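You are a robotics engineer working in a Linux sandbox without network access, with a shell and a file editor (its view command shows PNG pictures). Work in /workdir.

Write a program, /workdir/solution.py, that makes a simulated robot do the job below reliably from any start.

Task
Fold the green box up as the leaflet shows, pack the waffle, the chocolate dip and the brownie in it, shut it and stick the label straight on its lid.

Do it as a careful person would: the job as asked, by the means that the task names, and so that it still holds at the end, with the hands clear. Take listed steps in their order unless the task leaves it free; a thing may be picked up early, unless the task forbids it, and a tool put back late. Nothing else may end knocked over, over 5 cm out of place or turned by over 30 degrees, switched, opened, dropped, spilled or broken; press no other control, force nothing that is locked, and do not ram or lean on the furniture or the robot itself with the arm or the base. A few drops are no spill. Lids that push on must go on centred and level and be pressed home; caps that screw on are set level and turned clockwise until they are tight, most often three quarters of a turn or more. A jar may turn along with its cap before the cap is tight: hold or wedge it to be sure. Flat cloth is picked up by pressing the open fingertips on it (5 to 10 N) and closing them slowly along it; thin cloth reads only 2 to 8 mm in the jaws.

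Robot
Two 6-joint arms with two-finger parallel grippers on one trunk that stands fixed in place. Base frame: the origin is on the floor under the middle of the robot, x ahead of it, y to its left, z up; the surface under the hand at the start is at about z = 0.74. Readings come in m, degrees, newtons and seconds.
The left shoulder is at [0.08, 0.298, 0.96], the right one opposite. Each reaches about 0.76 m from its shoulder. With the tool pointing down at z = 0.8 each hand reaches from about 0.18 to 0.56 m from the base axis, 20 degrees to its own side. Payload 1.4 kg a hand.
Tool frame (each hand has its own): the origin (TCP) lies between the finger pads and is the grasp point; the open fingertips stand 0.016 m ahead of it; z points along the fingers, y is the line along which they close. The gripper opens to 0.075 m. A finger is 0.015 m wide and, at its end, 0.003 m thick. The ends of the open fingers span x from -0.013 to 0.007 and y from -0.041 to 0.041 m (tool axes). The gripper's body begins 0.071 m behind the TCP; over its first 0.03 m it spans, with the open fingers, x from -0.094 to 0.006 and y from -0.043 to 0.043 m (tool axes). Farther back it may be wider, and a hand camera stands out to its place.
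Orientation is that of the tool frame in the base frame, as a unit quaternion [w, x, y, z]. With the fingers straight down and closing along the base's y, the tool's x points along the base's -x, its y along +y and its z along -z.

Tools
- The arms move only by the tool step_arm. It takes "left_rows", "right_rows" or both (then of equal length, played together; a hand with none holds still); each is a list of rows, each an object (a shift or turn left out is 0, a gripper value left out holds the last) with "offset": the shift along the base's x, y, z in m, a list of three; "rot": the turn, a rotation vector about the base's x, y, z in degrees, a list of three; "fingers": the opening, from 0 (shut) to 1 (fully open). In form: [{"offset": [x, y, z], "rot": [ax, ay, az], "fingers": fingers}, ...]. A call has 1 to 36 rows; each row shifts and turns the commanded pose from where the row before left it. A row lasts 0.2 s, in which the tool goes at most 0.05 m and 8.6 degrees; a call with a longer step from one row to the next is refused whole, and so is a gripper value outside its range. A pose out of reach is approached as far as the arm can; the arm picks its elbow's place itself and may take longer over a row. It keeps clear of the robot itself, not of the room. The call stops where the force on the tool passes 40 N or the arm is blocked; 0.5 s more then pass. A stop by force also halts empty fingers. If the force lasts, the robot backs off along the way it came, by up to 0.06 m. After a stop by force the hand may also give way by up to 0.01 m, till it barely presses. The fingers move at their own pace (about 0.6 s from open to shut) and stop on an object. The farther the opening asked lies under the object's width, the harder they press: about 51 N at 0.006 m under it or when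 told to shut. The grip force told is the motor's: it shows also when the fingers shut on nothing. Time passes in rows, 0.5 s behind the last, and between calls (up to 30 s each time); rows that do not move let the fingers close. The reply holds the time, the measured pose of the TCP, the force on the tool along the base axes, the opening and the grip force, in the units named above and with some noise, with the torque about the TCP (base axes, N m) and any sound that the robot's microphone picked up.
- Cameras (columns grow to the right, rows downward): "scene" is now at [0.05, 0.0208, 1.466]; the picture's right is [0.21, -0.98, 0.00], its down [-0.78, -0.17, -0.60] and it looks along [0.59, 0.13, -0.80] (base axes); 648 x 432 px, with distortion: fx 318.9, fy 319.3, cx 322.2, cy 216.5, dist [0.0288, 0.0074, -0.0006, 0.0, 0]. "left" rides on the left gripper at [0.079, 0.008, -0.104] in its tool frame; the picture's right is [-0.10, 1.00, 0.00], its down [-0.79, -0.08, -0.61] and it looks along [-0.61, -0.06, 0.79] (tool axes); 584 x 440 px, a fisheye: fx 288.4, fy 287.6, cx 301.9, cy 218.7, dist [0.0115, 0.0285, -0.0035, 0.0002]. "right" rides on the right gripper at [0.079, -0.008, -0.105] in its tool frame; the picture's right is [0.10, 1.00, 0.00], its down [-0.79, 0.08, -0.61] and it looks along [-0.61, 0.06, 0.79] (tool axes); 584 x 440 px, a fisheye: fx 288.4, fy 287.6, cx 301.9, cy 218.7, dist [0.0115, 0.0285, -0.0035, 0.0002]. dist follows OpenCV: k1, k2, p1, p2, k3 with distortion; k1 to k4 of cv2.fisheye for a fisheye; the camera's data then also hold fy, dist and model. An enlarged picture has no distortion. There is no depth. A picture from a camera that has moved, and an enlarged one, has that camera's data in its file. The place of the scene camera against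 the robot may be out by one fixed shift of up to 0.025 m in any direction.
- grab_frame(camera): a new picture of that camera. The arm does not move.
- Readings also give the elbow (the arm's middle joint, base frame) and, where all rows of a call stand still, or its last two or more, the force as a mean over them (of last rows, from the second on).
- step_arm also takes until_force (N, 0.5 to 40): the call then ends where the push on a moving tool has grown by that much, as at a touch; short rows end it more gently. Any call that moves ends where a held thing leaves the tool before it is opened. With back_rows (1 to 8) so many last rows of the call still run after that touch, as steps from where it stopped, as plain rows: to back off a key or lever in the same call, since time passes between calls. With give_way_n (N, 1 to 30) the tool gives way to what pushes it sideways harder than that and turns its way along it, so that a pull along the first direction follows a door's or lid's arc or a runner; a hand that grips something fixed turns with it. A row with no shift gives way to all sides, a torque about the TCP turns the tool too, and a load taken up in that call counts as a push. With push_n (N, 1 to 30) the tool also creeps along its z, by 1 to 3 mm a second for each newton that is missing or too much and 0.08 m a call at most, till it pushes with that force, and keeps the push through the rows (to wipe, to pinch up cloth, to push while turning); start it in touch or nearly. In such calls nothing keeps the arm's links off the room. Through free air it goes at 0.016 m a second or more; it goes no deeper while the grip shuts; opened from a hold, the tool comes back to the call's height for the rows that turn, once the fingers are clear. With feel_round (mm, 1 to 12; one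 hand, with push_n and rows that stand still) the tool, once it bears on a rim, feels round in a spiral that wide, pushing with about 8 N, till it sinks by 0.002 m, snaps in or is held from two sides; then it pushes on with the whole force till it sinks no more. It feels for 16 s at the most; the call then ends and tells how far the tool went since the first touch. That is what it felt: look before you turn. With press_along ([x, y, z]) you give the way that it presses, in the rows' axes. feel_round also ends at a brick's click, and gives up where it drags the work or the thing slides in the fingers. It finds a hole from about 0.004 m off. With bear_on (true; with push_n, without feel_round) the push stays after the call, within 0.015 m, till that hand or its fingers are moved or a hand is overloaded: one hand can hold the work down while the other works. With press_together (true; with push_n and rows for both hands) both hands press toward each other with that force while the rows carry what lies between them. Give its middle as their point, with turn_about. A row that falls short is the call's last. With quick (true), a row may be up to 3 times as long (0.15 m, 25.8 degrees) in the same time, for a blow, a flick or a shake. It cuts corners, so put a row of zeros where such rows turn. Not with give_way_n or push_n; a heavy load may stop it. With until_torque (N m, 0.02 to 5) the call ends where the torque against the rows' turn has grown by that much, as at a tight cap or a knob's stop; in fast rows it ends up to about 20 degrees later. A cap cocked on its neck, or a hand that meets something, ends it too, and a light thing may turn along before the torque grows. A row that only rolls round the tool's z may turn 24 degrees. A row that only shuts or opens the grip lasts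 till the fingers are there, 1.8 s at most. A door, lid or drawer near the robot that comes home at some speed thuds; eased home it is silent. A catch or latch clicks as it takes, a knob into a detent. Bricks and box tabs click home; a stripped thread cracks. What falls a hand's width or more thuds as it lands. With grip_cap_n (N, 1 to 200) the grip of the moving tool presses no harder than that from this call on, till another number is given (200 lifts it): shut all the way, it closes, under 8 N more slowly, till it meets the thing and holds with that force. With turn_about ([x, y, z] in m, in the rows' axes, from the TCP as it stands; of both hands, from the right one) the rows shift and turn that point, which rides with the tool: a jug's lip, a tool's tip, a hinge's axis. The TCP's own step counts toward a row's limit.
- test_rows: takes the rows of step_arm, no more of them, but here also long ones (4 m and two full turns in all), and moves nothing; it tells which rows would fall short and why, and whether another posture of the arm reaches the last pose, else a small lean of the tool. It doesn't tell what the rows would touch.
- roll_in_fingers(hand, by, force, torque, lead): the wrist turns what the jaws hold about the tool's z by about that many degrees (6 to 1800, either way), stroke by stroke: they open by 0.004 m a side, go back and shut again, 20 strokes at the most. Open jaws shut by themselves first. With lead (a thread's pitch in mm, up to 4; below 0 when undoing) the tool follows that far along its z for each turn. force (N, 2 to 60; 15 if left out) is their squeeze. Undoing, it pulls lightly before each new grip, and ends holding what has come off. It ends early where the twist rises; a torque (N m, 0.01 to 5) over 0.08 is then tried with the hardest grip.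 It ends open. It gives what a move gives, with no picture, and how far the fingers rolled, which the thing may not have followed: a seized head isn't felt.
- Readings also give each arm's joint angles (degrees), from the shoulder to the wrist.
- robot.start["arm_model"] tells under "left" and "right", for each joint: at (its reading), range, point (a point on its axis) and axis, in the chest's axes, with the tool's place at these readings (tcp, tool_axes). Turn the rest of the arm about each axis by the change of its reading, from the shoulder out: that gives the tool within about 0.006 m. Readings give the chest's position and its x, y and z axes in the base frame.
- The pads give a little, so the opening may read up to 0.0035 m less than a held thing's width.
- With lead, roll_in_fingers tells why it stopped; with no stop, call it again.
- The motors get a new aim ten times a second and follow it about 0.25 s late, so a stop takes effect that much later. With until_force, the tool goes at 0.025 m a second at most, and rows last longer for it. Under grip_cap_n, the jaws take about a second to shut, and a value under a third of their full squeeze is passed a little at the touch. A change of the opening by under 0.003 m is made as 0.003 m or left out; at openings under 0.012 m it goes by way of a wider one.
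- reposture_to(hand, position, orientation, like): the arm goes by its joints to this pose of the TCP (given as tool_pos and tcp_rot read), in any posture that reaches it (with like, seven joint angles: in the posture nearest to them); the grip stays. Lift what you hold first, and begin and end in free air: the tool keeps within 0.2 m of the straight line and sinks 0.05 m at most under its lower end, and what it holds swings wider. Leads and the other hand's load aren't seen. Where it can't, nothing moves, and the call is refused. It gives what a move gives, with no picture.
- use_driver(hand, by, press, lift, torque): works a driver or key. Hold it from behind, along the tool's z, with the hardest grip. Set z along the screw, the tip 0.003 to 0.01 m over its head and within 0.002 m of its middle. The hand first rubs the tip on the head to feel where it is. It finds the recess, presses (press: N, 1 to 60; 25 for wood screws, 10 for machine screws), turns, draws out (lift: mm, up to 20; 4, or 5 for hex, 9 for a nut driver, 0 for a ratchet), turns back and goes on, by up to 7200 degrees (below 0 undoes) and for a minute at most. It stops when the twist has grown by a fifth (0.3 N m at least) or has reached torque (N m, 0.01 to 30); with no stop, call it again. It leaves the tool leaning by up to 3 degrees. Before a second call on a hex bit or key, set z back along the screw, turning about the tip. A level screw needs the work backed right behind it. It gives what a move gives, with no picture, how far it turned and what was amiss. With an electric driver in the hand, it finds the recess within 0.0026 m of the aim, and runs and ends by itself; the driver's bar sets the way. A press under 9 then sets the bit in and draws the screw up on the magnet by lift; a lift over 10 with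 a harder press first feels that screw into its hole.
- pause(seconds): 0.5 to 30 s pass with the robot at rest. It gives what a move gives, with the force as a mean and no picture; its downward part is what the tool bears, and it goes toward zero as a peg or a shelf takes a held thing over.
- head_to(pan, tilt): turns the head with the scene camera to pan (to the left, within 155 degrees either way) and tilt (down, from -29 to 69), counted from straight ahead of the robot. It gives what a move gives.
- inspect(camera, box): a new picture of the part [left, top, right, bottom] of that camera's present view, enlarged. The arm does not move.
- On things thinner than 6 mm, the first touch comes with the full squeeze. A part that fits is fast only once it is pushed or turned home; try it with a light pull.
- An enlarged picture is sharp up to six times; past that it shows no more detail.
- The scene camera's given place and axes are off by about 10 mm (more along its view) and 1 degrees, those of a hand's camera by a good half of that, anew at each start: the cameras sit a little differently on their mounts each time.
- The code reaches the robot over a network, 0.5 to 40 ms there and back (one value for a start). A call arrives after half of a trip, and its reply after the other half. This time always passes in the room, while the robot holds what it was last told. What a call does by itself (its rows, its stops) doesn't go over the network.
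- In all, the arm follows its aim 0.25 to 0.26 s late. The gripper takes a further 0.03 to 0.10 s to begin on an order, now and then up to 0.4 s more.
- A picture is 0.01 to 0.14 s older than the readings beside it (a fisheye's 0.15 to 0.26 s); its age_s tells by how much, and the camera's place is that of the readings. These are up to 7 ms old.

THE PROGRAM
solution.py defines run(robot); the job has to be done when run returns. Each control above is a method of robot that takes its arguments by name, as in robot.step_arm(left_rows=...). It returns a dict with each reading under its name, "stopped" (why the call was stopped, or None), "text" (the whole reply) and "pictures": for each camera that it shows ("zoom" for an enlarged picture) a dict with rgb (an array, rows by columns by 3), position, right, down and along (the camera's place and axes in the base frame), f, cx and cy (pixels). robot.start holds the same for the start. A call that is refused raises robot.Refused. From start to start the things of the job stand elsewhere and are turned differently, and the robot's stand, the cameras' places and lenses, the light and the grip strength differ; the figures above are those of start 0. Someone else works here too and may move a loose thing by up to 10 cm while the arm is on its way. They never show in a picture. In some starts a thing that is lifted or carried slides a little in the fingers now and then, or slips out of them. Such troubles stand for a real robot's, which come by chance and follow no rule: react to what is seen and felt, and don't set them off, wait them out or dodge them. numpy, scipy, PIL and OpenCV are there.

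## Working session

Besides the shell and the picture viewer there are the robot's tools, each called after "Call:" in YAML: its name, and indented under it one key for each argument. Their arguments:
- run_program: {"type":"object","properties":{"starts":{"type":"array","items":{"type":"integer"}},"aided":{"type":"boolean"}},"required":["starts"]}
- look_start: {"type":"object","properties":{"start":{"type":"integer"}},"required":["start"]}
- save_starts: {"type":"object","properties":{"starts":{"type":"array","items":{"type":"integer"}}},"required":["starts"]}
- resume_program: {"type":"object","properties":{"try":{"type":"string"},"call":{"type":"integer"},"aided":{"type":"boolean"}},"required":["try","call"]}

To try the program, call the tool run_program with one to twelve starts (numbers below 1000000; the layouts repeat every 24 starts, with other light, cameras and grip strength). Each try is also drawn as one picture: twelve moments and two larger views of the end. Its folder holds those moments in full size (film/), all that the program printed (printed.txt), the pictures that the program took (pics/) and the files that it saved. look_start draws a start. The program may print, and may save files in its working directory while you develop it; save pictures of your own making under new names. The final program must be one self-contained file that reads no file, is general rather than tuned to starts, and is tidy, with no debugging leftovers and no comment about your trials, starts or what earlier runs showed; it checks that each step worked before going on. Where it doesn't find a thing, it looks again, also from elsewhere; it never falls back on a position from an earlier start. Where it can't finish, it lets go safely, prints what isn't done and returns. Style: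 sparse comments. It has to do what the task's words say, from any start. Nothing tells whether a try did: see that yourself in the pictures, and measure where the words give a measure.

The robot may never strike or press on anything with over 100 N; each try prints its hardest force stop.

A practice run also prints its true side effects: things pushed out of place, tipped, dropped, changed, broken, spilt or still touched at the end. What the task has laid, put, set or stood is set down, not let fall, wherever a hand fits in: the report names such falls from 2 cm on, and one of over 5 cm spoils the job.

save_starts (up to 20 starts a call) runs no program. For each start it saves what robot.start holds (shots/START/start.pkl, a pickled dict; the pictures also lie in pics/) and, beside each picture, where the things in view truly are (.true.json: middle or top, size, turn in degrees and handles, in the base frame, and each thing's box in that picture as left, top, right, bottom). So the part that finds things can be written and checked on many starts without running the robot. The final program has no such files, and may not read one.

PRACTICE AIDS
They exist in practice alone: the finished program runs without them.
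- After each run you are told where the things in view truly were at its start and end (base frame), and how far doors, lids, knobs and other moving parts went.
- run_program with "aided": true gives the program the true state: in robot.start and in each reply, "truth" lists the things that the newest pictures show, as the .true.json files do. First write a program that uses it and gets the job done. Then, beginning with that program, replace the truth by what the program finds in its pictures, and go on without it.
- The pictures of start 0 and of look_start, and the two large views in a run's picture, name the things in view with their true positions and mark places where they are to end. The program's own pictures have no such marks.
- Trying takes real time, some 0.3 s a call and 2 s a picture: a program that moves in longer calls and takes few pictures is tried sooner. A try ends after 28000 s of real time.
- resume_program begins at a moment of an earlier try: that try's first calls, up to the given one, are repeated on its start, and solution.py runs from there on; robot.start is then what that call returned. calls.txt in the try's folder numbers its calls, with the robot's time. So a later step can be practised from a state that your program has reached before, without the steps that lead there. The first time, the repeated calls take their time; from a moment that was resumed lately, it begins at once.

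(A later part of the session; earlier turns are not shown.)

```bash
cd /workdir && cat src/56_food.py
```

```text
# ---------------------------------------------------------------- food

GENTLE = 4.0


def grasp(turn, lean, along=0):
    """The hand in a thing's frame: jaws across its width at turn 0, leaning toward the camera's side."""
    low = 3 + 7 * abs(np.sin(np.radians(lean)))
    return pose(R=rz(turn)) @ tool(mm(along + (9 - low) * tan(lean), 0, low), (tan(lean), 0, -1), (-1, 0, 0))


def span(name, G):
    return FOOD[name][int(abs(G[1, 1]) > 0.7)]


class Packer(Slider):
    def can_take(self, name, F, G):
        """Whether the left hand can go to this grasp, clear of the box and with its open fingers clear of the other food."""
        fingers = apply(F @ G, grid((-0.02, 0, 0.008), (-0.043, -0.035, 0.035, 0.043)) + TIP)
        if any(distance(P, FOOD[other], fingers).min() < 0.003 for other, P in self.food.items() if other != name):
            return False
        q, ease = self.left.comfort(self.as_reached(name, F) @ G)
        return ease > 2 and min(self.left.room(q, box).min() for box in (self.obstacles(), self.open_box)) > 0.004

    def packing(self, name, F):
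        """A grasp for this food at F, and the hand's pose in the box frame that sets it down; None if there is none.

        The hand has to lean toward the box's front, so that its wrist stays off the upright lid."""
        if name == "waffle":
            tilted = pose(mm(-10, 27, 0)) @ hinge(mm(0, -28, 0), (1, 0, 0), np.radians(18))
            choices = [(grasp(turn, lean), tilted @ grasp(0, lean)) for lean in (12, 20, 4) for turn in (0, 180)]
        elif name == "brownie":
            choices = [(grasp(turn, lean), pose(mm(-36, -16, 0), rz(90)) @ grasp(0, lean)) for lean in (17, 21) for turn in (90, 270)]
        else:
            tilted = pose(mm(44, -19, 0)) @ hinge(mm(-22, 0, 0), (0, -1, 0), np.radians(7)) @ pose(R=rz(90))
            ahead = np.degrees(np.arctan2(F[1, 3] - 0.3, F[0, 3] - 0.06)) - yaw_of(F)
            choices = [(grasp(ahead + turn, lean), tilted @ grasp(0, lean)) for lean in (17, 21) for turn in (0, -30, 30, -60, 60, -90, 90)]
        return next(((G, T) for G, T in choices if self.can_take(name, F, G)), None)

    def grasps(self, name):
        """Any grasps that serve to move this food on the table, the best first."""
        turns = range(0, 360, 20) if name == "chocolate dip" else (0, 180, 90, 270) if name == "brownie" else (0, 180)
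        leans = (0, 14, -14, 28, -28, 38, -38, 46)
        for along in (0, -20, 20, -40, 40) if name == "waffle" else (0,):
            yield from (G for lean in leans for turn in turns for G in [grasp(turn, lean, along)] if self.can_take(name, self.food[name], G))

    def free_places(self, name, taken):
        """Places on the table for this food that are clear of the points `taken`, the nearest first."""
        now, size = self.food[name], FOOD[name]
        others = [apply(F, patch(FOOD[other] + 0.02)) for other, F in self.food.items() if other != name]
        taken = np.concatenate([taken] + others)
        places = [pose([x, y, TABLE], rz(yaw_of(now) + turn)) for turn in range(-90, 91, 30)
                  for x in np.arange(self.table_front + 0.04, 0.6, 0.02) for y in np.arange(0.15, 0.56, 0.02)]
        for F in sorted(places, key=lambda F: gap(F, now) @ np.array([1, 0.001]) + 0.5 * abs(F[0, 3] - 0.42)):
            x, y, _ = apply(F, patch(size, 1)).T
            if x.min() > self.table_front + 0.015 and y.max() < self.table_left - 0.025 and distance(F, size, taken).min() > 0.016:
                yield F

    def has_food(self):
        return self.left.squeeze > 0.6 and self.left.width > 0.025

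    def close_on(self, name, G):
        """Grips food lightly. On soft food the jaws narrow in small steps, since quick ones would dent it."""
        arm = self.left
        if name == "chocolate dip":
            return self.grip(arm, 0.0, grip_cap_n=GENTLE)
        steps = [(arm.told, min(1.0, (span(name, G) + 0.0032 * k) / OPEN)) for k in range(3, -4, -1)]
        self.send({arm: steps[:5]}, grip_cap_n=200)
        for step, enough in zip(steps[5:], (2.5, 1.3)):
            if arm.squeeze < enough:
                self.send({arm: [step] * 2})

    def take_up(self, name, G):
        """Looks again from just above, then grips; False if the food isn't in the jaws."""
        arm = self.left
        self.approach(arm, raised(self.as_reached(name, self.food[name]) @ G, 0.04), 1.0, tolerance=None)
        F = self.look_closely(name)
        if F is None or arm.comfort(F @ G)[1] < -4:
            return False
        T = F @ G
        self.go({arm: raised(T, 0.026)}, tolerance=0.002)
        self.go({arm: [raised(T, 0.004)]}, step=0.005, tolerance=0.0015)
        if arm.lag[2] < -0.005:
            return False
        self.go({arm: [raised(T, -0.005)] * 2}, step=0.003)
        T = raised(T, np.clip(0.003 - 0.005 - arm.lag[2], -0.002, 0.006))
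        self.go({arm: T}, step=0.003, tolerance=0.0015)
        self.close_on(name, G)
        self.trace("gripped " + name, arm)
        if self.has_food() and arm.width < span(name, G) + 0.006:
            arm.cargo = apply(inv(G), patch(FOOD[name] - 0.016, 0.02) + mm(0, 0, 9))
            self.go({arm: raised(arm.goal, 0.03)}, step=0.01)
            return True
        self.grip(arm, 1.0)
        return False

    def carry(self, path, clear):
        """Carries the food over to the first of these poses of the hand, and slowly through the others."""
        arm = self.left
        self.play({arm: self.transit(arm, lifted(arm.goal, clear), lifted(path[0], clear))})
        self.settle([arm], 0.002)
        for T in path:
            if not self.has_food() or np.linalg.norm(arm.lag) > 0.015:
                raise Stopped("the food has slipped out or met something")
            self.go({arm: T}, step=0.012 if T is path[0] else 0.005, tolerance=0.002)

    def set_down(self, name, G, path, clear, opening):
        """Lets the food go at the end of this path; if it can't get there, where it was taken from."""
        arm = self.left
        try:
            self.carry(path, clear)
        except Trouble:
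            if self.has_food():
                T = self.as_reached(name, self.food[name]) @ G
                self.carry([raised(T, 0.02), T], clear)
            raise
        finally:
            arm.cargo = arm.cargo[:0]
        self.trace("set down", arm)
        self.grip(arm, min(1.0, (arm.width + opening) / OPEN))

    def move_aside(self, name, taken):
        """Moves food to a free place, if possible one from which it can be packed."""
        grasps = list(islice(self.grasps(name), 6))
        if not grasps:
            return self.pull_in(name, taken)
        places = ((F, G) for F in self.free_places(name, taken) for G in grasps if self.can_take(name, F, G))
        first = next(places, None)
        if first is None:
            raise Trouble("there is no free place for the %s" % name)
        F, G = next((found for found in chain([first], islice(places, 400)) if self.packing(name, found[0])), first)
        if self.take_up(name, G):
            T = shifted(F @ G, self.misses[name][1] * max(0, 1 - gap(F, self.food[name])[0] / 0.2))
            self.set_down(name, G, [raised(T, 0.02), T], 0.04, OPEN)
            self.food[name] = F
        self.go({self.left: raised(self.left.goal, 0.05)}, step=0.012)

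    def pull_in(self, name, taken):
        """Draws food that is too far off for a grasp toward the robot, with a fingertip lightly on its top."""
        arm, size = self.left, FOOD[name]
        shoulder = np.r_[arm.chain.points[0, :2], TABLE + size[2]]

        def touch(F):
            spots = apply(F, patch(np.maximum(size - [0.045, 0.036, 0], 0.002), 1) + [0, 0, size[2]])
            spot = min(spots, key=lambda p: np.linalg.norm(p - shoulder))
            out = unit(spot - shoulder)
            poses = [tool(spot, out * tan(lean) - [0, 0, 1], -out) @ pose(mm(-6, 0, 0)) for lean in range(20, 55, 2)]
            return next((T for T in poses if arm.comfort(T)[1] > 2), poses[-1]), spot

        T, spot = touch(self.as_reached(name, self.food[name]))
        way = np.array([0.5, max(spot[1], self.place[1, 3] + 0.27), spot[2]]) - spot
        lane = np.concatenate([apply(shifted(self.food[name], k * way), patch(size + 0.03)) for k in np.linspace(0, 1.2, 9)])
        for other, F in self.food.items():
            if other != name and distance(F, FOOD[other], lane).min() < 0 and next(self.grasps(other), None) is not None:
                return self.move_aside(other, np.r_[taken, lane])
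        self.approach(arm, raised(T, 0.03), 0.0, clear=0.06, tolerance=None)
        F = self.look_closely(name)
        if F is not None:
            T, _ = touch(F)
            self.go({arm: raised(T, 0.008)}, step=0.008, tolerance=0.002)
            self.go({arm: T}, step=0.003, loads={arm: [0, 0, -2]})
            self.trace("touch", arm)
            self.go({arm: shifted(T, 0.1 * way)}, step=0.006, loads={arm: 1.5 * unit(way) - [0, 0, 2]})
            self.go({arm: shifted(T, way)}, step=0.01)
            self.trace("pulled", arm)
        self.go({arm: raised(arm.T, 0.05)}, step=0.012, loads={arm: np.zeros(3)})

    def pack(self, name):
        """Lowers the food in front of its place, then pushes it back, which leaves room for the tuck flap."""
        arm = self.left
        G, T = self.packing(name, self.food[name])
        if not self.take_up(name, G):
            return
        T = self.B @ T
        if name == "waffle":
            self.set_down(name, G, [shifted(T, self.force(0, v, z) / 1000) for v, z in ((-20, 80), (-5, 22), (0, 0))], 0.095, 0.008)
            self.play({arm: [shifted(T, self.force(0, -0.002, 0.004))] * 2})
            self.grip(arm, (FOOD[name][1] - 0.006) / OPEN, grip_cap_n=GENTLE)
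            self.trace("pushed", arm)
            self.grip(arm, (FOOD[name][1] + 0.004) / OPEN)
        else:
            path = [shifted(T, self.force(0, v, z) / 1000) for v, z in ((-3, 75), (-11, 26), (-10, 4), (0, 1))]
            self.set_down(name, G, path, 0.095, span(name, G) + 0.008 - arm.width)
        self.packed.add(name)
        self.go({arm: [shifted(arm.goal, -0.02 * T[:3, 2]), raised(shifted(arm.goal, -0.04 * T[:3, 2]), 0.06)]}, step=0.012)
```

```bash
cd /workdir && for s in 81 85 86; do echo "#### $s"; grep -a -n "gripped\|set down\|pushed\|touch\|pulled\|slipped\|close\|STOPPED\|trying" runs/086_start$s/log.txt | cut -c1-220 | head -40; done; ls runs/086_start86; cat runs/086_start86/*.txt | grep -a -i "broken" | head
```

```text
#### 81
15:[47] close brownie 0.83 [ 1.  6. -1.] -0.5
16:[59] STOPPED stopped in row 2 (left hand): the held thing left the tool; the commanded pose is now the measured one
17:[60] gripped brownie w[607, 253, 749],-78,t0 c[500, 401, 748],154,t0 b[376, 327, 748],-4,t0 l[546, -444, 815],-97,t0 l tip [-354.6    0.1    3. ] err [-0.5  0.8  1.6] F [ 0. -1. -1.] g2.2 w38
18:[71] set down w[607, 253, 749],-78,t0 c[500, 401, 748],154,t0 b[403, 369, 748],-3,t0 l[546, -444, 815],-97,t0 l tip [-395.8   30.7    0.8] err [-0.6 -1.8 -0.6] F [-0. -5.  3.] g2.2 w38
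21:[78] close waffle 0.71 [5. 6. 1.] 0.2
22:[95] gripped waffle w[604, 252, 749],-77,t1 c[500, 401, 748],154,t0 b[403, 369, 748],-3,t0 l[546, -444, 815],-97,t0 l tip [-267.7  225.6    3.3] err [ 0.5 -2.6 -2.5] F [ 0.  5. -1.] g3.0 w49
23:[111] set down w[587, 440, 749],-47,t0 c[500, 401, 748],154,t0 b[403, 369, 748],-3,t0 l[546, -444, 815],-97,t0 l tip [-457.9  218.8    4.7] err [0.9 1.9 1.6] F [ 2. -3.  4.] g1.7 w49
122:[434] close waffle 0.68 [ 1.  5. -3.] 0.3
126:[450] close waffle 0.68 [4. 2. 6.] 0.0
130:[466] close waffle 0.69 [1. 1. 5.] -0.2
131:[484] gripped waffle w[587, 438, 749],-48,t0 c[500, 401, 748],154,t0 b[403, 369, 748],-3,t0 l[546, -444, 815],-97,t0 l tip [-341.4  268.    12.2] err [ 1.3 -1.2 -0.4] F [1. 7. 1.] g2.7 w48
133:[505] set down w[493, 44, 752],-68,t0 c[500, 401, 748],154,t0 b[403, 369, 748],-3,t0 l[546, -444, 815],-97,t0 l tip [-11.4  21.8  13.3] err [-2.7 -2.1 -0.5] F [ 0. -0.  2.] g0.2 w50
134:[508] pushed w[493, 44, 752],-68,t0 c[500, 401, 748],154,t0 b[403, 369, 748],-3,t0 l[546, -444, 815],-97,t0 l tip [-16.5  19.8  12.1] err [-7.8 -2.1 -5.7] F [ 3.  2. -2.] g0.0 w51
141:[519] close chocolate dip 0.81 [3. 6. 1.] -0.6
142:[537] gripped chocolate dip w[493, 44, 752],-68,t0 c[499, 401, 749],154,t0 b[403, 369, 748],-3,t0 l[546, -444, 815],-97,t0 l tip [-343.6  169.2    6.9] err [-2.3 -6.3 -2. ] F [ 0.  3. -1.] g3.4 w52
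144:[563] set down w[496, 46, 752],-64,t0 c[474, -24, 757],165,t7 b[403, 369, 748],-3,t0 l[546, -444, 815],-97,t0 l tip [ 43.2 -20.1   6.4] err [-0.  -2.3 -2.2] F [-1. -1. -2.] g2.9 w52
151:[574] close brownie 0.62 [ 3.  9. -4.] 1.4
152:[592] gripped brownie w[496, 46, 752],-64,t0 c[474, -25, 753],166,t4 b[401, 369, 748],-3,t0 l[546, -444, 815],-97,t0 l tip [-354.7   70.7    5.3] err [-0.3 -4.  -1. ] F [-0. -2.  2.] g2.3 w57
154:[616] set down w[497, 46, 752],-66,t0 c[474, -25, 753],166,t4 b[443, 47, 754],-68,t1 l[546, -444, 815],-97,t0 l tip [-35.9 -16.    4.7] err [ 0.1 -1.2 -1.3] F [ 3.  2. -0.] g2.4 w57
#### 85
15:[47] close chocolate dip 0.87 [-1.  6. -3.] -1.2
16:[58] gripped chocolate dip w[537, 402, 749],-91,t0 c[410, 321, 749],25,t0 b[736, 359, 748],-4,t0 l[440, -296, 815],-92,t0 l tip [184.5 274.9   1.2] err [ 1.  -1.6  0.7] F [-2.  4.  1.] g7.4 w51
17:[65] set down w[537, 402, 749],-91,t0 c[412, 390, 749],26,t0 b[736, 359, 748],-4,t0 l[440, -296, 815],-92,t0 l tip [245.2 310.5   2.1] err [0.5 1.8 0.7] F [1. 0. 2.] g7.5 w51
39:[103] close waffle 0.78 [-0.  8. -2.] -4.5
40:[118] STOPPED stopped in row 5 (left hand): the held thing left the tool; the commanded pose is now the measured one
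41:[120] gripped waffle w[543, 419, 749],-91,t0 c[412, 390, 748],26,t0 b[736, 359, 748],-4,t0 l[440, -296, 815],-92,t0 l tip [ 46.5 381.9   1.3] err [2.1 1.9 1.4] F [-4. -1.  1.] g1.8 w50
42:[131] trying the food has slipped out or met something
63:[178] close brownie 0.74 [ 3.  7. -8.] -1.9
64:[189] STOPPED stopped in row 2 (left hand): the held thing left the tool; the commanded pose is now the measured one
65:[190] gripped brownie w[514, 450, 749],-86,t0 c[412, 390, 748],26,t0 b[736, 358, 748],-5,t0 l[440, -296, 815],-92,t0 l tip [-285.6  329.3    8.4] err [1.3 2.1 4. ] F [-0. -0. -1.] g4.0 w39
66:[206] set down w[514, 450, 749],-86,t0 c[412, 390, 748],26,t0 b[597, 327, 748],-3,t0 l[440, -296, 815],-92,t0 l tip [-261.4  186.1    8.8] err [0.1 2.5 2.4] F [ 1. -2.  4.] g3.3 w39
115:[391] STOPPED stopped in row 1 (right hand): the held thing left the tool; the commanded pose is now the measured one
150:[469] close waffle -0.00 [-0. -0. -0.] 0.0
153:[474] close waffle 0.59 [1. 8. 0.] -5.5
154:[492] gripped waffle w[509, 397, 749],-86,t0 c[412, 390, 748],26,t0 b[597, 327, 748],-3,t0 l[440, -296, 815],-92,t0 l tip [-328.8  180.6    3.9] err [1.8 3.3 1.4] F [-1. -3.  1.] g1.6 w48
156:[510] set down w[493, 46, 758],112,t16 c[412, 390, 748],26,t0 b[597, 327, 748],-3,t0 l[440, -296, 815],-92,t0 l tip [-9.7 24.3 11. ] err [-0.6  0.1 -1.9] F [-4. -2.  1.] g1.4 w48
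157:[513] pushed w[494, 47, 752],112,t0 c[412, 390, 748],26,t0 b[597, 327, 748],-3,t0 l[440, -296, 815],-92,t0 l tip [-11.4  21.2  11.2] err [-2.4 -1.1 -5.7] F [ 3.  2. -1.] g0.4 w50
164:[524] close chocolate dip 0.77 [-2.  8. -1.] 0.3
165:[537] gripped chocolate dip w[494, 47, 752],112,t0 c[412, 390, 749],26,t0 b[597, 327, 748],-3,t0 l[440, -296, 815],-92,t0 l tip [-360.8   87.1    3.6] err [-0.5 -2.9 -0.9] F [-1. -1.  2.] g4.2 w51
167:[555] set down w[498, 49, 752],115,t0 c[473, -16, 756],34,t5 b[597, 327, 748],-3,t0 l[440, -296, 815],-92,t0 l tip [ 41.8 -17.9   8.6] err [-1.4 -0.1 -0.1] F [-5. -2.  0.] g4.1 w51
174:[566] close brownie 0.82 [ 2.  9. -6.] -1.0
175:[585] gripped brownie w[498, 49, 752],115,t0 c[472, -15, 753],35,t4 b[604, 326, 746],-4,t0 l[440, -296, 815],-92,t0 l tip [-231.5  232.8   11.4] err [-1.3 -4.7 -0.5] F [2. 4. 4.] g0.1 w56
178:[591] close brownie 0.81 [10.  7.  1.] -1.7
190:[606] close brownie 0.78 [-8.  1. -9.] -1.8
191:[621] STOPPED stopped in row 5 (left hand): the held thing left the tool; the commanded pose is now the measured one
192:[623] STOPPED stopped in row 2 (left hand): the held thing left the tool; the commanded pose is now the measured one
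193:[624] gripped brownie w[498, 49, 752],115,t0 c[472, -15, 753],35,t4 b[620, 324, 748],-5,t2 l[440, -296, 815],-92,t0 l tip [-215.7  252.     3.9] err [ 2.4  2.  -0.9] F [-1. -1.  2.] g2.7 w39
194:[638] set down w[498, 49, 752],115,t0 c[472, -15, 753],35,t4 b[601, 332, 750],-3,t1 l[440, -296, 815],-92,t0 l tip [-230.9  237.1    5.6] err [-0.   0.5 -1.1] F [-1. -5.  1.] g2.6 w39
197:[645] close brownie 0.75 [  2.  10. -11.] -1.1
198:[659] STOPPED stopped in row 2 (left hand): the held thing left the tool; the commanded pose is now the measured one
199:[660] gripped brownie w[498, 49, 752],115,t0 c[472, -15, 753],35,t4 b[601, 334, 748],-4,t1 l[440, -296, 815],-92,t0 l tip [-229.3  246.3    3.9] err [2.6 5.4 0.9] F [ 1.  3. -2.] g2.6 w39
200:[676] set down w[498, 49, 752],115,t0 c[472, -15, 753],35,t4 b[595, 335, 753],-2,t1 l[440, -296, 815],-92,t0 l tip [-233.1  240.6    9.1] err [0.6 3.3 4. ] F [-2. -2. -1.] g3.4 w39
204:[684] close brownie 0.79 [  3.   0. -11.] -1.3
205:[699] gripped brownie w[498, 49, 752],115,t0 c[472, -15, 753],35,t4 b[600, 336, 747],-2,t0 l[440, -296, 815],-92,t0 l tip [-236.5  239.4   18.2] err [0.6 0.4 6.8] F [-0. -0.  1.] g0.1 w56
208:[705] close brownie 0.79 [-0. -2. -9.] -1.0
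211:[721] close brownie 0.82 [-0. -0. -6.] -1.0
212:[739] STOPPED stopped in row 2 (left hand): the held thing left the tool; the commanded pose is now the measured one
213:[740] gripped brownie w[498, 49, 752],115,t0 c[472, -15, 753],35,t4 b[600, 338, 747],-2,t0 l[440, -296, 815],-92,t0 l tip [-232.5  246.6   10.8] err [0.6 3.7 1.9] F [-2. -6.  1.] g3.0 w39
214:[756] set down w[498, 49, 752],115,t0 c[472, -15, 753],35,t4 b[573, 333, 747],-2,t0 l[440, -296, 815],-92,t0 l tip [-239.4  219.2    2. ] err [-0.4 -0.5 -2.9] F [2. 6. 1.] g3.6 w39
217:[763] close brownie 0.78 [ 1. 11. -8.] -0.0
#### 86
15:[47] close waffle 0.73 [-4.  3. -2.] 2.7
16:[57] STOPPED stopped in row 5 (left hand): the held thing left the tool; the commanded pose is now the measured one
17:[59] STOPPED stopped in row 2 (left hand): the held thing left the tool; the commanded pose is now the measured one
18:[60] gripped waffle w[531, 289, 750],173,t1 c[480, 394, 748],-39,t0 b[372, 419, 748],159,t0 l[413, -370, 815],-90,t0 l tip [198.3 279.2   3.6] err [ 0.2 -0.3  1.7] F [ 5. -3. -2.] g2.6 w50
19:[66] set down w[463, 477, 749],169,t1 c[480, 394, 748],-39,t0 b[372, 419, 748],159,t0 l[413, -370, 815],-90,t0 l tip [241.5 476.2   4.5] err [-0.3  0.8  1.4] F [-0.  0.  2.] g2.0 w50
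131:[389] close waffle 0.67 [ 1. 10. -3.] 0.8
132:[400] STOPPED stopped in row 2 (left hand): the held thing left the tool; the commanded pose is now the measured one
133:[402] STOPPED stopped in row 2 (left hand): the held thing left the tool; the commanded pose is now the measured one
134:[403] gripped waffle w[465, 476, 749],169,t0 c[480, 394, 748],-39,t0 b[372, 419, 748],159,t0 l[413, -370, 815],-90,t0 l tip [-384.9  199.5    9.1] err [0.8 1.8 3. ] F [ 0.  4. -1.] g1.9 w46
136:[414] set down w[485, 67, 760],117,t19 c[480, 394, 748],-39,t0 b[372, 419, 748],159,t0 l[413, -370, 815],-90,t0 l tip [-7.9 24.1 14.1] err [ 1.1 -0.1  1.2] F [ 1. -1.  2.] g2.7 w46
137:[417] pushed w[487, 68, 752],116,t0 c[480, 394, 748],-39,t0 b[372, 419, 748],159,t0 l[413, -370, 815],-90,t0 l tip [-12.9  21.5  10.8] err [-3.9 -0.8 -6.1] F [ 3.  2. -1.] g0.1 w50
144:[428] close chocolate dip 0.78 [ 5.  6. -6.] 0.3
145:[441] gripped chocolate dip w[487, 68, 752],116,t0 c[481, 393, 749],-39,t0 b[372, 419, 748],159,t0 l[413, -370, 815],-90,t0 l tip [-301.8  179.4    5. ] err [1.8 1.4 0.8] F [ 1.  1. -0.] g5.8 w51
147:[452] set down w[487, 68, 752],116,t0 c[464, 0, 755],-23,t6 b[372, 419, 748],159,t0 l[413, -370, 815],-90,t0 l tip [ 42.6 -18.9   7.1] err [-0.6 -1.1 -1.6] F [-3. -2.  1.] g6.8 w51
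154:[463] close brownie 0.00 [-6. -2.  0.] -1.3
157:[468] close brownie 0.79 [ 3. 12. -5.] -0.8
158:[477] gripped brownie w[487, 68, 752],116,t0 c[464, 0, 753],-21,t4 b[320, 392, 748],160,t0 l[413, -370, 815],-90,t0 l tip [-381.4   36.5    5. ] err [-0.3  0.2  0.9] F [-0.  0. -2.] g2.1 w58
160:[487] set down w[489, 68, 752],115,t0 c[464, 0, 753],-21,t4 b[433, 71, 752],116,t0 l[413, -370, 815],-90,t0 l tip [-35.3 -14.8   5. ] err [ 0.7 -0.  -1. ] F [-3. -2.  0.] g2.2 w58
194:[633] trying the jaws have not got over the tuck flap
221:[707] close label 0.27 [-11.  -0.  -3.] 2.5
222:[707] trying the label is not where it was seen
228:[717] close label 0.23 [-10.   2.  -5.] 2.5
229:[729] close label 0.02 [14. 29.  1.] 2.4
calls.txt
ck_arrange.pkl
ck_choose_place.pkl
ck_clasped.pkl
ck_end.pkl
ck_fold_left.pkl
ck_fold_right.pkl
ck_fold_wings.pkl
ck_free.pkl
ck_get_bearings.pkl
ck_lock_sides.pkl
ck_pack_food.pkl
ck_right.pkl
ck_shut_lid.pkl
ck_stick_label.pkl
ck_survey.pkl
ck_turn_for_packing.pkl
ck_wall20.pkl
film
film.png
log.txt
moves.pkl
pics
printed.txt
sheet0.jpg
solution.py
v043_001.pkl
v044_002.pkl
v045_003.pkl
v047_004.pkl
v070_005.pkl
v071_006.pkl
v083_007.pkl
v084_008.pkl
v097_009.pkl
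v098_010.pkl
v112_011.pkl
v113_012.pkl
v123_013.pkl
v124_014.pkl
v129_015.pkl
v143_016.pkl
v154_017.pkl
v164_018.pkl
v168_019.pkl
v184_020.pkl
v194_021.pkl
v207_022.pkl
v216_023.pkl
v229_024.pkl
v238_025.pkl
v251_026.pkl
v261_027.pkl
v271_028.pkl
v281_029.pkl
v303_030.pkl
v305_031.pkl
v334_032.pkl
v343_033.pkl
v370_034.pkl
v376_035.pkl
v384_036.pkl
v385_037.pkl
v386_038.pkl
v387_039.pkl
v389_040.pkl
v421_041.pkl
v422_042.pkl
v423_043.pkl
v424_044.pkl
v425_045.pkl
v426_046.pkl
v428_047.pkl
v456_048.pkl
v457_049.pkl
v458_050.pkl
v459_051.pkl
v460_052.pkl
v461_053.pkl
v463_054.pkl
v465_055.pkl
v466_056.pkl
v468_057.pkl
v491_058.pkl
v492_059.pkl
v493_060.pkl
v500_061.pkl
v508_062.pkl
v517_063.pkl
v528_064.pkl
v533_065.pkl
v539_066.pkl
v551_067.pkl
v560_068.pkl
v642_069.pkl
v651_070.pkl
v691_071.pkl
v702_072.pkl
v704_073.pkl
v705_074.pkl
v707_075.pkl
v712_076.pkl
v713_077.pkl
v714_078.pkl
v715_079.pkl
v717_080.pkl
v729_081.pkl
v747_082.pkl
v748_083.pkl
```

```bash
cd /workdir && cat src/20_arm.py; cat exp/dev.py
```

```text
# ---------------------------------------------------------------- arms

class Trouble(Exception):
    pass


class Stopped(Trouble):
    pass


FRICTION = np.radians([0.15, 1.1, 0.85, 0.6, 0.65, 0.55])
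PLAY = np.radians([-0.12, -0.06, 0.02, -0.05, -0.14, -0.2])
SAG = np.radians([0.0, 0.04, 0.05, 0.5, 0.1, 0.04])
SOFTNESS = 1 / np.array([80.0, 80.0, 80.0, 10.5, 10.5, 10.5])
OPEN = 0.075
TIP = np.array([0.0, 0.0, 0.016])
PALM = np.array([0.0, 0.0, -0.071])
HAND = np.array([(x, y * s, z) for s in (-1, 1) for x, y, z in (
    (0, 40, 16), (7, 58, -60), (-94, 43, -71), (-94, 43, -101), (94, 22, -92), (94, 22, -120))]) / 1000
FINGER = np.array([(x, y, 16 - b) for b in range(0, 88, 4) for x in np.linspace(7, -8 - b, 6) for y in (0, 3 + b / 4)]) / 1000
# Balls that stand for the hand: place in the tool frame, then the radius kept from the trunk and from the other arm.
BALLS = np.array([(0, 0, 0, -58, 17), (3, 38, 12, -54, 5), (3, -38, 12, -54, 5), (-45, 0, -86, 1, 15),
                  (-85, 35, -86, -31, 16), (-85, -35, -86, -31, 16), (0, 35, -86, -33, 8), (0, -35, -86, -33, 8),
                  (79, 0, -104, -39, 14), (-44, 0, -140, -35, 31), (40, 0, -120, -53, 10),
                  (0, 0, 0, -25, 34), (0, 0, 0, -19, 46), (0, 0, 0, -5, 51)]) / 1000


# Balls that enclose the hand: place in the tool frame and radius.
HULL = np.array([(x, y, -90, 23) for x in (-74, -44, -14) for y in (-24, 24)]
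                + [(-44, 0, -128, 36), (-44, 0, -165, 36), (79, 0, -106, 23), (40, 0, -120, 14)]
                + [(x, y * s, z, r) for s in (-1, 1) for x, y, z, r in ((0, 30, 6, 12), (-8, 30, -22, 15), (-14, 30, -50, 18), (-46, 30, -56, 16))]) / 1000


def beyond(a, b):
    return np.hypot(np.maximum(a, 0), np.maximum(b, 0)) + np.minimum(np.maximum(a, b), 0)


class Arm:
    """One arm: what it was told, where its motors are, and where the tool then truly is."""

    def __init__(self, start, hand):
        self.hand = hand
        self.side = -1 if hand == "left" else 1
        self.chain = Chain(start, hand)
        self.told = read_pose(start, hand)
        self.q = read_joints(start, hand)
        self.aim = self.q.copy()
        self.way = np.zeros(6)
        self.trim = np.zeros(6)
        self.load = np.zeros(3)
        self.contact = TIP
        self.cargo = np.zeros((0, 3))
        self.strain = np.zeros(6)
        self.offsets = np.zeros(6)
        self.base = np.eye(4)
        self.mount = inv(self.told) @ View(start["pictures"][hand]).T
        self.goal = self.true_pose(self.q)
        self.read(start)

    def read(self, reply):
        self.q = self.chain.ik(read_pose(reply, self.hand), read_joints(reply, self.hand))[0]
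        self.force = np.array(reply[self.hand + "_wrist_force"], float)
        self.width, self.squeeze = reply[self.hand + "_grip_width"], reply[self.hand + "_grasp_force"]

    def gravity(self, q):
        T, P, A = self.chain.frames(q)
        links = [((P[1] + P[2]) / 2, 1.5), ((P[2] + P[3]) / 2, 1.0), ((P[3] + P[4]) / 2, 0.45),
                 ((P[4] + P[5]) / 2, 0.4), (apply(T, [-0.04, 0, -0.09]), 0.75)]
        places = np.array([p for p, _ in links])
        weights = 9.81 * np.array([m for _, m in links])
        torque = np.zeros(6)
        for i in range(1, 6):
            lever = weights[i - 1:] @ (places[i - 1:] - P[i])
            torque[i] = A[i, 1] * lever[0] - A[i, 0] * lever[1]
        return torque

    def flex(self, q, way):
        return SAG * (self.gravity(q) - self.strain) + PLAY * way

    def true_pose(self, q):
        return self.base @ self.chain.fk(q + self.offsets + self.flex(q, self.way))

    @property
    def T(self):
        return self.true_pose(self.q)

    @property
    def lag(self):
        return apply(self.goal, TIP) - apply(self.T, TIP)

    def solve(self, T, q):
        """Motor angles that put the tool at T, and by how much they miss it."""
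        goal = inv(self.base) @ T
        for _ in range(2):
            shift = self.offsets + SAG * self.gravity(q)
            q, miss = self.chain.ik(goal, q + shift, (-0.06, -0.06))
            q = q - shift
        over = np.maximum(self.chain.low + 0.02 - q, q - self.chain.high + 0.02).max()
        return np.clip(q, self.chain.low, self.chain.high), max(miss, 0.15 * over)

    def command(self):
        q = self.aim + (FRICTION - PLAY) * self.way + self.trim + (SOFTNESS + SAG) * self.strain
        return self.chain.fk(np.clip(q, self.chain.low, self.chain.high))

    def step_to(self, T, load, ease=2.0):
        """The command that brings the tool to T and has it push there with the force `load`."""
        q, miss = self.solve(T, self.aim)
        if miss > 0.001:
            q = self.nearest(T, self.aim, 0.35)
            d, a = gap(self.true_pose(q), T)
            if d > 0.012 or a > 20:
                raise Trouble("a place is out of the %s arm's reach" % self.hand)
        strain = self.chain.jacobian(q)[1].T @ np.r_[load, np.cross(T[:3, :3] @ self.contact, load)]
        change = q - self.aim + 0.5 * SOFTNESS * (strain - self.strain)
        self.way = np.clip(self.way + np.clip(change / np.radians(0.1), -ease, ease), -1, 1)
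        self.trim *= np.exp(-np.abs(q - self.aim) / np.radians(8))
        self.aim, self.goal, self.load, self.strain = q, T, load, strain
        return self.command()

    def correct(self):
        """Shift the command so that joints stuck short of their aim get there."""
        error = self.aim - PLAY * self.way + SAG * self.strain - self.q
        off = np.abs(error) > np.radians([0.08, 0.08, 0.08, 0.2, 0.2, 0.4])
        turning = off & (error * self.way < 0.5 * np.abs(error))
        self.trim = np.clip(self.trim + np.where(off, error, 0) * np.where(turning, 0.0, 1.0), -0.03, 0.03)
        self.trim = np.where(turning, 0.5 * self.trim - 0.15 * FRICTION * np.sign(error), self.trim)
        self.way = np.where(off, np.sign(error), self.way)
        return self.command()

    def eased(self, T, axis, elbow=50):
        """T, leaned about this axis through the fingertips as far as it takes to keep the elbow bent."""
        tip, start = apply(T, TIP), np.r_[self.aim[0], 0.9, 1.3, 0.7, self.aim[4:]]
        for lean in range(0, 40, 2):
            leaned = hinge(tip, axis, np.radians(lean)) @ T
            q, miss = self.solve(leaned, start)
            if miss < 0.001 and q[2] > np.radians(elbow):
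                break
        return leaned

    def nearest(self, T, q, shy=1.0):
        """Motor angles well inside their ranges that bring the tool to T's place, turned as nearly like it as can be."""
        margin = shy * np.radians([[3, 3, 22, 4, 4, 3], [3, 3, 4, 4, 4, 3]])
        shift = self.offsets + SAG * self.gravity(q)
        return self.chain.ik(inv(self.base) @ T, q + shift, margin, 0.03)[0] - shift

    def route(self, stops):
        """Joint angles along straight lines through free air, bent where the joints can't follow them."""
        path, A = [self.aim], self.goal
        for B in stops:
            last, turns = self.nearest(B, self.posture(B)), path[-1:]
            for T in line(A, B, 0.04, 7.0):
                turns.append(self.nearest(T, turns[-1]))
            if np.abs(turns[-1] - last).max() > 0.2 or np.abs(np.diff(turns, axis=0)).max() > 0.35:
                turns = np.linspace(path[-1], last, int(np.abs(last - path[-1]).max() / 0.1) + 2)
            path += list(turns[1:])
            A = self.true_pose(path[-1])
        return path[1:]

    def posture(self, T):
        """A first guess at the joints for T."""
        x, y, _ = T[:3, 3] - 0.15 * T[:3, 2] - self.chain.points[0]
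        turn = np.arctan2(y, x)
        out, across = rz(np.degrees(turn))[:, :2].T @ T[:3, 2]
        q = np.r_[self.side * turn, 0.7, 1.5, 0.9 - np.arctan2(out, -T[2, 2]), np.arccos(self.side * across), 0]
        R = self.chain.fk(q)[:3, :3].T @ T[:3, :3]
        q[5] = self.side * np.arctan2(R[1, 0], R[0, 0])
        return self.chain.ik(T, np.clip(q, self.chain.low, self.chain.high))[0]

    def balls(self, q):
        T, P, _ = self.chain.frames(q)
        return np.r_[apply(T, BALLS[:-3, :3]), P[3:5], [(3 * P[3] + P[2]) / 4]]

    def hull(self, q):
        """Centres and radii of balls that enclose the hand and the forearm."""
        T, P, A = self.chain.frames(q)
        arm = [P[4] - self.side * d * A[4] for d in (0, 0.025, 0.05)] + [P[3] + k * (P[2] - P[3]) for k in (0, 0.2, 0.4)]
        return np.r_[apply(T, HULL[:, :3]), arm, apply(T, self.cargo)], np.r_[HULL[:, 3], [0.036] * 3, [0.046] * 3, [0.012] * len(self.cargo)]

    def room(self, q, obstacles):
        centres, radii = self.hull(q)
        return obstacles.query(centres)[0] - radii

    def comfort(self, T, q=None):
        """Joints for T, and the least room (degrees or mm) to the joints' ends, the trunk and the table."""
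        q, miss = self.solve(T, self.posture(T) if q is None else q)
        if miss > 0.001:
            return q, -10 - 1000 * miss
        x, y, z = self.balls(q).T
        trunk = np.minimum(beyond(x - 0.224, z - 0.911), beyond(np.hypot(x - 0.065, np.abs(y) - 0.3) - 0.118, z - 1.064))
        joints = np.degrees(np.minimum(q - self.chain.low, self.chain.high - q)) - [0, 0, 25, 0, 12, 0]
        return q, min(joints.min(), 1000 * (trunk - BALLS[:, 3]).min() - 10, 1000 * (z[-3:].min() - TABLE) - 45,
                      1000 * (apply(T, HAND[np.abs(HAND[:, 2]) > 0.05])[:, 2].min() - TABLE) - 3)

    def restart(self, reply):
        """After a stop the robot aims at where the arm is."""
        self.told, self.aim = read_pose(reply, self.hand), self.q.copy()
        self.way, self.trim, self.strain, self.load = np.zeros(6), np.zeros(6), np.zeros(6), np.zeros(3)
        self.goal = self.T

    def reaches(self, poses, q=None):
        q = self.aim if q is None else q
        for T in poses:
            q, miss = self.solve(T, q)
            if miss > 0.001:
                return None
        return q


def line(A, B, step=0.03, turn=6.0):
    d, a = gap(A, B)
    n = int(max(1, np.ceil(d / step), np.ceil(a / turn)))
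    return [blend(A, B, (i + 1) / n) for i in range(n)]


def through(A, poses, step=0.03, turn=6.0):
    path = []
    for B in poses:
        path += line(A, B, step, turn)
        A = B
    return path


def ramp(points, steps):
    """These tuples of numbers joined up, with no change larger than `steps`; the first is left out."""
    return [p for a, b in zip(points, points[1:]) for p in np.linspace(a, b, int(np.abs(np.subtract(b, a) / steps).max()) + 2)[1:]]


def shifted(T, d):
    return pose(T[:3, 3] + d, T[:3, :3])


def raised(T, dz):
    return shifted(T, [0, 0, dz])


def lifted(T, clear):
    """T, raised till all of the hand is this high over the table."""
    return raised(T, max(0.0, TABLE + clear - apply(T, HAND)[:, 2].min()))


SHORTFALL = re.compile(r"(left|right) hand out of reach.*?\(row (\d+):.*?short by ([\d.]+) m and ([\d.]+) deg")


def as_row(A, B, fingers):
    row = {"offset": (B[:3, 3] - A[:3, 3]).tolist(), "rot": np.degrees(logm(B[:3, :3] @ A[:3, :3].T)).tolist()}
    return row if fingers is None else {**row, "fingers": float(fingers)}


class Rig:
    """The robot: plays paths of true tool poses on either or both arms."""

    def __init__(self, robot):
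        self.robot = robot
        self.left, self.right = self.arms = [Arm(robot.start, hand) for hand in HANDS]
        self.reply = robot.start
        self.clicks = 0

    def other(self, arm):
        return self.right if arm is self.left else self.left

    def apart(self, joints):
        """The room between the two arms, with these joints for either."""
        left, right = (arm.balls(joints.get(arm, arm.aim)) for arm in self.arms)
        return (np.linalg.norm(left[:, None] - right, axis=-1) - BALLS[:, 4, None] - BALLS[:, 4]).min()

    def take(self, reply):
        self.reply = reply
        self.clicks += sum(row.count("click") for row in reply["text"].splitlines() if row.startswith("heard"))
        for arm in self.arms:
            arm.read(reply)

    def send(self, commands, skips=8, **options):
        """commands: {arm: [(commanded pose, fingers), ...]}, all equally long. Rows that fall short are skipped."""
        tracks = {arm: [(arm.told, None)] for arm in commands}
        for stage in zip(*commands.values()):
            gaps = [gap(track[-1][0], T) for track, (T, _) in zip(tracks.values(), stage)]
            n = int(max(max(1, np.ceil(d / 0.049), np.ceil(a / 8.4)) for d, a in gaps))
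            for track, (T, fingers) in zip(tracks.values(), stage):
                track += [(blend(track[-1][0], T, (i + 1) / n), fingers) for i in range(n)]
        total = len(track) - 1
        count = min(total, 36)
        self.take(self.robot.step_arm(**{arm.hand + "_rows": [as_row(A, *b) for (A, _), b in zip(track, track[1:count + 1])]
                                         for arm, track in tracks.items()}, **options))
        if "left the tool" in (self.reply["stopped"] or "") and skips:
            row = min(int(re.search(r"row (\d+)", self.reply["stopped"] + " row 1")[1]), total)
            rest = {arm: tracks[arm][row:] if arm in tracks else [(arm.told, None)] * (total + 1 - row) for arm in self.arms}
            for arm in self.arms:
                arm.told = read_pose(self.reply, arm.hand)
            return self.send(rest, skips - 1, **options)
        if self.reply["stopped"]:
            why, holding = self.reply["stopped"], {arm: (arm.goal, 0.8 * arm.load) for arm in self.arms if arm not in commands}
            for arm in self.arms:
                arm.restart(self.reply)
            for arm, (T, load) in holding.items():
                if load.any():
                    self.play({arm: [T] * 3}, loads={arm: load})
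            raise Stopped(why)
        short = {hand: (int(row), 1000 * float(d) + float(a)) for hand, row, d, a in SHORTFALL.findall(self.reply["text"])}
        count = min([count] + [row for row, _ in short.values()])
        for arm, track in tracks.items():
            before, arm.told = track[count - 1][0], track[count][0]
            if arm.hand in short:
                arm.told = blend(arm.told, before, min(1.0, short[arm.hand][1] / (gap(before, arm.told) @ np.array([1000, 1]) + 0.01)))
        if short and not skips:
            for arm in commands:
                arm.restart(self.reply)
                arm.told = tracks[arm][count - 1][0]
            raise Stopped("the arms can't follow a path")
        if count < total:
            self.send({arm: track[count + 1:] for arm, track in tracks.items()}, skips - bool(short), **options)

    def play(self, paths, fingers=None, loads={}, ease=2.0, **options):
        """paths: {arm: [true poses]}, one pose a row; the shorter one waits at its end. Loads change evenly."""
        n = max(len(p) for p in paths.values())
        commands, before = {}, [dict(vars(arm)) for arm in self.arms]
        for arm in {*paths, *loads}:
            path = list(paths.get(arm, [arm.goal]))
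            path += path[-1:] * (n - len(path))
            f = fingers.get(arm) if isinstance(fingers, dict) else fingers if arm in paths else None
            forces = np.linspace(arm.load, np.asarray(loads.get(arm, arm.load), float), n + 1)[1:]
            try:
                steps = [arm.step_to(T, load, ease) for T, load in zip(path, forces)]
            except Trouble:
                for each, state in zip(self.arms, before):
                    vars(each).update(state)
                raise
            commands[arm] = list(zip(steps, f if np.ndim(f) else [f] * n))
        self.send(commands, **options)

    def bear(self, loads, rows=4):
        self.play({arm: [arm.goal] * rows for arm in loads}, loads=loads)

    def settle(self, arms, tolerance=0.001, tries=4):
        for _ in range(tries):
            late = [arm for arm in arms if gap(arm.T, arm.goal)[0] > tolerance]
            if not late:
                break
            self.send({arm: [(arm.correct(), None)] * 2 for arm in late})

    def insist(self, arm, tolerance, newtons, tries=6):
        """Pushes harder, up to this force, till the fingertips are at their goal; False if they don't get there."""
        for _ in range(tries):
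            if np.linalg.norm(arm.lag) < tolerance:
                break
            J = arm.chain.jacobian(arm.q)[1][:3]
            load = arm.load + 0.6 * np.linalg.solve(J * SOFTNESS @ J.T, arm.lag)
            self.bear({arm: load * min(1.0, newtons / np.linalg.norm(load))}, 2)
        return np.linalg.norm(arm.lag) < tolerance

    def go(self, goals, fingers=None, step=0.035, turn=6.5, tolerance=None, **options):
        """goals: {arm: pose or list of poses}, joined by straight lines."""
        paths = {arm: through(arm.goal, g if isinstance(g, list) else [g], step, turn) for arm, g in goals.items()}
        self.play(paths, fingers, **options)
        if tolerance:
            self.settle(list(goals), tolerance)

    def grip(self, arm, fingers, **options):
        for _ in range(3):
            before = arm.width
            self.send({arm: [(arm.told, fingers)] * 3}, **options)
            if abs(arm.width - before) < 0.002 or abs(arm.width - fingers * OPEN) < 0.004:
                break
import pickle, base64, os, traceback, time, zlib
np.set_printoptions(linewidth=200, suppress=True, precision=1)
LOG = open('log.txt', 'w')
def note(*a):
    print('[%d]' % Dev.n, *[np.round(x, 2) if isinstance(x, (float, np.floating, np.ndarray)) else x for x in a], file=LOG, flush=True)
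def moved(r):
    new={t['name'].replace('green box ', ''): t for t in r.get('truth',[])}
    return ' '.join('%s=%.0f'%(SHORT[k],t['now']) for k,t in new.items() if k in SHORT and k in Dev.truth and abs(t['now']-Dev.truth[k]['now'])>0.7)
class Dev:
    n = 0
    moves = []
    job = None
    truth = {}
    known = {}
    def __init__(self, robot): self.r = robot; self.start = robot.start; self.Refused = robot.Refused
    def __getattr__(self, name):
        def call(**k):
            Dev.n += 1
            r = getattr(self.r, name)(**k)
            if r.get('stopped'): note('STOPPED', r['stopped'])
            extra = [l for l in r['text'].splitlines() if not l.startswith(('t:', 'left_', 'right_', 'chest', 'head pan', 'left joints', 'right joints', 'stops so far', 'stopped in'))]
            if name == 'step_arm' and extra: note('TEXT', *[re.sub(r' hand out of reach.*?\(row (\d+): (the arm would )?', r' r\1 ', e).replace(' degrees)', '').replace('short by ', '') for e in extra])
            if name == 'step_arm' and Dev.job is not None:
                for a in Dev.job.arms:
                    if a.hand + '_rows' in k: Dev.moves.append((a.hand, a.told.copy(), read_pose(r, a.hand), read_joints(r, a.hand), r[a.hand + '_wrist_force'], r[a.hand + '_ft_torque'], a.aim.copy(), a.way.copy(), Dev.n, a.goal.copy(), a.strain.copy(), r[a.hand + '_grip_width'], moved(r) + ' oF%.0f' % np.linalg.norm(r[Dev.job.other(a).hand + '_wrist_force'])))
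            if 'truth' in r: Dev.truth = {t['name'].replace('green box ', ''): t for t in r['truth']}; Dev.known.update({k: dict(t, call=Dev.n) for k, t in Dev.truth.items()})
            return r
        return call
def ckpt(job, name):
    r = job.robot; job.robot = None; job.reply = None
    w = job.wide; keep = {k: w.__dict__.pop(k) for k in ('rgb', 'light', 'green', 'greenness', 'warmth', 'yellowness') if k in w.__dict__}
    d = dict(job.__dict__); d['arms'] = [dict(a.__dict__, chain=a.chain.__dict__) for a in job.arms]; d.pop('left'); d.pop('right'); d['wide'] = dict(w.__dict__)
    pickle.dump((Dev.n, d), open('ck_%s.pkl' % name, 'wb')); job.robot = r; w.__dict__.update(keep)
    note('CKPT', name, 'call', Dev.n)
def restore(cls, robot, blob):
    Dev.n, d = pickle.loads(blob)
    job = cls.__new__(cls); job.__dict__.update(d); job.robot = robot; job.clicks = 0
    def mk(c, dd):
        o = c.__new__(c); o.__dict__.update(dd); return o
    job.arms = [mk(Arm, dict(dict(load=np.zeros(3), strain=np.zeros(6), contact=TIP, cargo=np.zeros((0, 3))), **dict(a, chain=mk(Chain, a['chain'])))) for a in d['arms']]; job.left, job.right = job.arms; job.wide = mk(View, d['wide'])
    return job
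SHORT = {'front wall': 'F', 'back wall': 'B', 'lid': 'lid', 'tuck flap': 'tuck'}
for s_ in ('left', 'right'):
    for a_, b_ in (('front ear', 'fe'), ('back ear', 'be'), ('outer wall', 'o'), ('wall top', 't'), ('inner wall', 'i'), ('lid wing', 'w')): SHORT[s_ + ' ' + a_] = b_ + s_[0].upper()
SHOW = []
def truth_line():
    t = Dev.truth
    if 'green box' not in t: return ''
    b = t['green box']
    return 'box %s %.0f tilt %s | ' % (b['centre'], b['yaw'], b['tilt']) + ' '.join('%s=%.0f' % (SHORT[k], t[k]['now']) for k in SHORT if k in t and abs(t[k]['now'])>0.5 and (SHORT[k] in SHOW or not SHOW))
def arm_line(job, arms=None):
    return ' '.join('%s tip %s err %s F %s g%.1f w%.0f' % (a.hand[0], np.round(apply(inv(job.B) @ a.T, TIP) * 1000, 1), np.round(job.B[:3, :3].T @ (apply(a.T, TIP) - apply(a.goal, TIP)) * 1000, 1), np.round(job.B[:3, :3].T @ a.force), a.squeeze, a.width * 1000) for a in (job.arms if arms is None else arms))
SNAPS = []
def snap(job, name, pts=None, cam=None, arms=None):
    if cam: v = job.hand_view(cam)
    else: v = job.zoom(apply(job.B, (np.array([[-200, -130, 0], [200, -130, 0], [-200, 150, 150], [200, 150, 150]]) if pts is None else np.array(pts)) / 1000))
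    im = cv2.resize(v.rgb[:, :, ::-1], (648, 436)); im = (255 * (im / 255.) ** 0.7).astype(np.uint8)
    cv2.putText(im, name, (5, 20), 0, 0.7, (0, 255, 255), 2); SNAPS.append(im)
    note(name, truth_line(), arm_line(job, arms))
    return v
def sheet():
    for k in range(0, len(SNAPS), 9):
        ims = SNAPS[k:k + 9]; ims = ims + [np.zeros_like(ims[0])] * (-len(ims) % 3)
        g = np.vstack([np.hstack(ims[i:i + 3]) for i in range(0, len(ims), 3)])
        cv2.imwrite('sheet%d.jpg' % (k // 9), cv2.resize(g, None, fx=0.8, fy=0.8, interpolation=cv2.INTER_AREA))
def run(robot):
    robot = Dev(robot); cls = globals().get('Aided', Job)
    try:
        job = restore(cls, robot, zlib.decompress(base64.b64decode(CK))) if 'CK' in globals() else cls(robot)
        Dev.job = job
        experiment(job)
    except Exception:
        note(traceback.format_exc())
    try: ckpt(job, 'end')
    except Exception: pass
    sheet(); pickle.dump(Dev.moves, open('moves.pkl', 'wb'))
def closeup(job, arm, name, point, half=22):
    v = View(job.robot.start['pictures'][arm.hand]) if False else None
    if not hasattr(job, 'fish'):
        w = job.hand_view(arm); job.fish = dict(f=w.f, c=w.c, model=w.model, dist=w.dist)
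    w = View.__new__(View); w.__dict__.update(job.fish)
    p = w.project(np.array([point]), arm.mount)[0]
    r = job.robot.inspect(camera=arm.hand, box=[int(p[0] - half * 1.5), int(p[1] - half), int(p[0] + half * 1.5), int(p[1] + half)])
    im = cv2.resize(np.asarray(r['pictures']['zoom']['rgb'])[:, :, ::-1], (648, 436)); im = (255 * (im / 255.) ** 0.6).astype(np.uint8)
    cv2.putText(im, name, (5, 20), 0, 0.7, (0, 255, 255), 2); SNAPS.append(im)
NAMES = {'front wall': 'front', 'back wall': 'back', 'lid': 'lid', 'tuck flap': 'tuck'}
for s_, c_ in (('left', 'L'), ('right', 'R')):
    for a_, b_ in (('front ear', 'fear'), ('back ear', 'bear'), ('outer wall', 'outer'), ('wall top', 'top'), ('inner wall', 'inner'), ('lid wing', 'wing')): NAMES[s_ + ' ' + a_] = b_ + c_
def true_B():
    t = Dev.truth; b = t['green box']
    P, Q = [(0, 0)], [b['centre'][:2]]
    for k, p in (('front wall', (0, -61.6)), ('back wall', (0, 61.6)), ('left outer wall', (-103.3, 0)), ('right outer wall', (103.3, 0))):
        if k in t: P.append(p); Q.append(t[k]['pivot'][:2])
    P, Q = np.array(P) / 1000, np.array(Q)
    f = least_squares(lambda x: np.r_[((P @ rz(x[2])[:2, :2].T + x[:2] - Q) * 1000).ravel(), wrap(x[2] - b['yaw'])], [*b['centre'][:2], b['yaw']]).x
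    return pose([f[0], f[1], TABLE + CARD], rz(f[2]))
def tlook(j, tag='', arms=None, pic=None):
    """dev: pose and angles from the truth"""
    if pic is None: j.scene()
    else: snap(j, tag, pic, arms=arms or [])
    if not hasattr(j, 'toff'): j.toff = j.B @ inv(true_B()); note('toff', j.toff[:3, 3] * 1000)
    if 'green box' in Dev.truth: j.B = j.toff @ true_B()
    for k, n in NAMES.items():
        if k in Dev.truth: j.angles[n] = Dev.truth[k]['now']
    if pic is None: note(tag, truth_line(), arm_line(j, arms) if arms else '')
```

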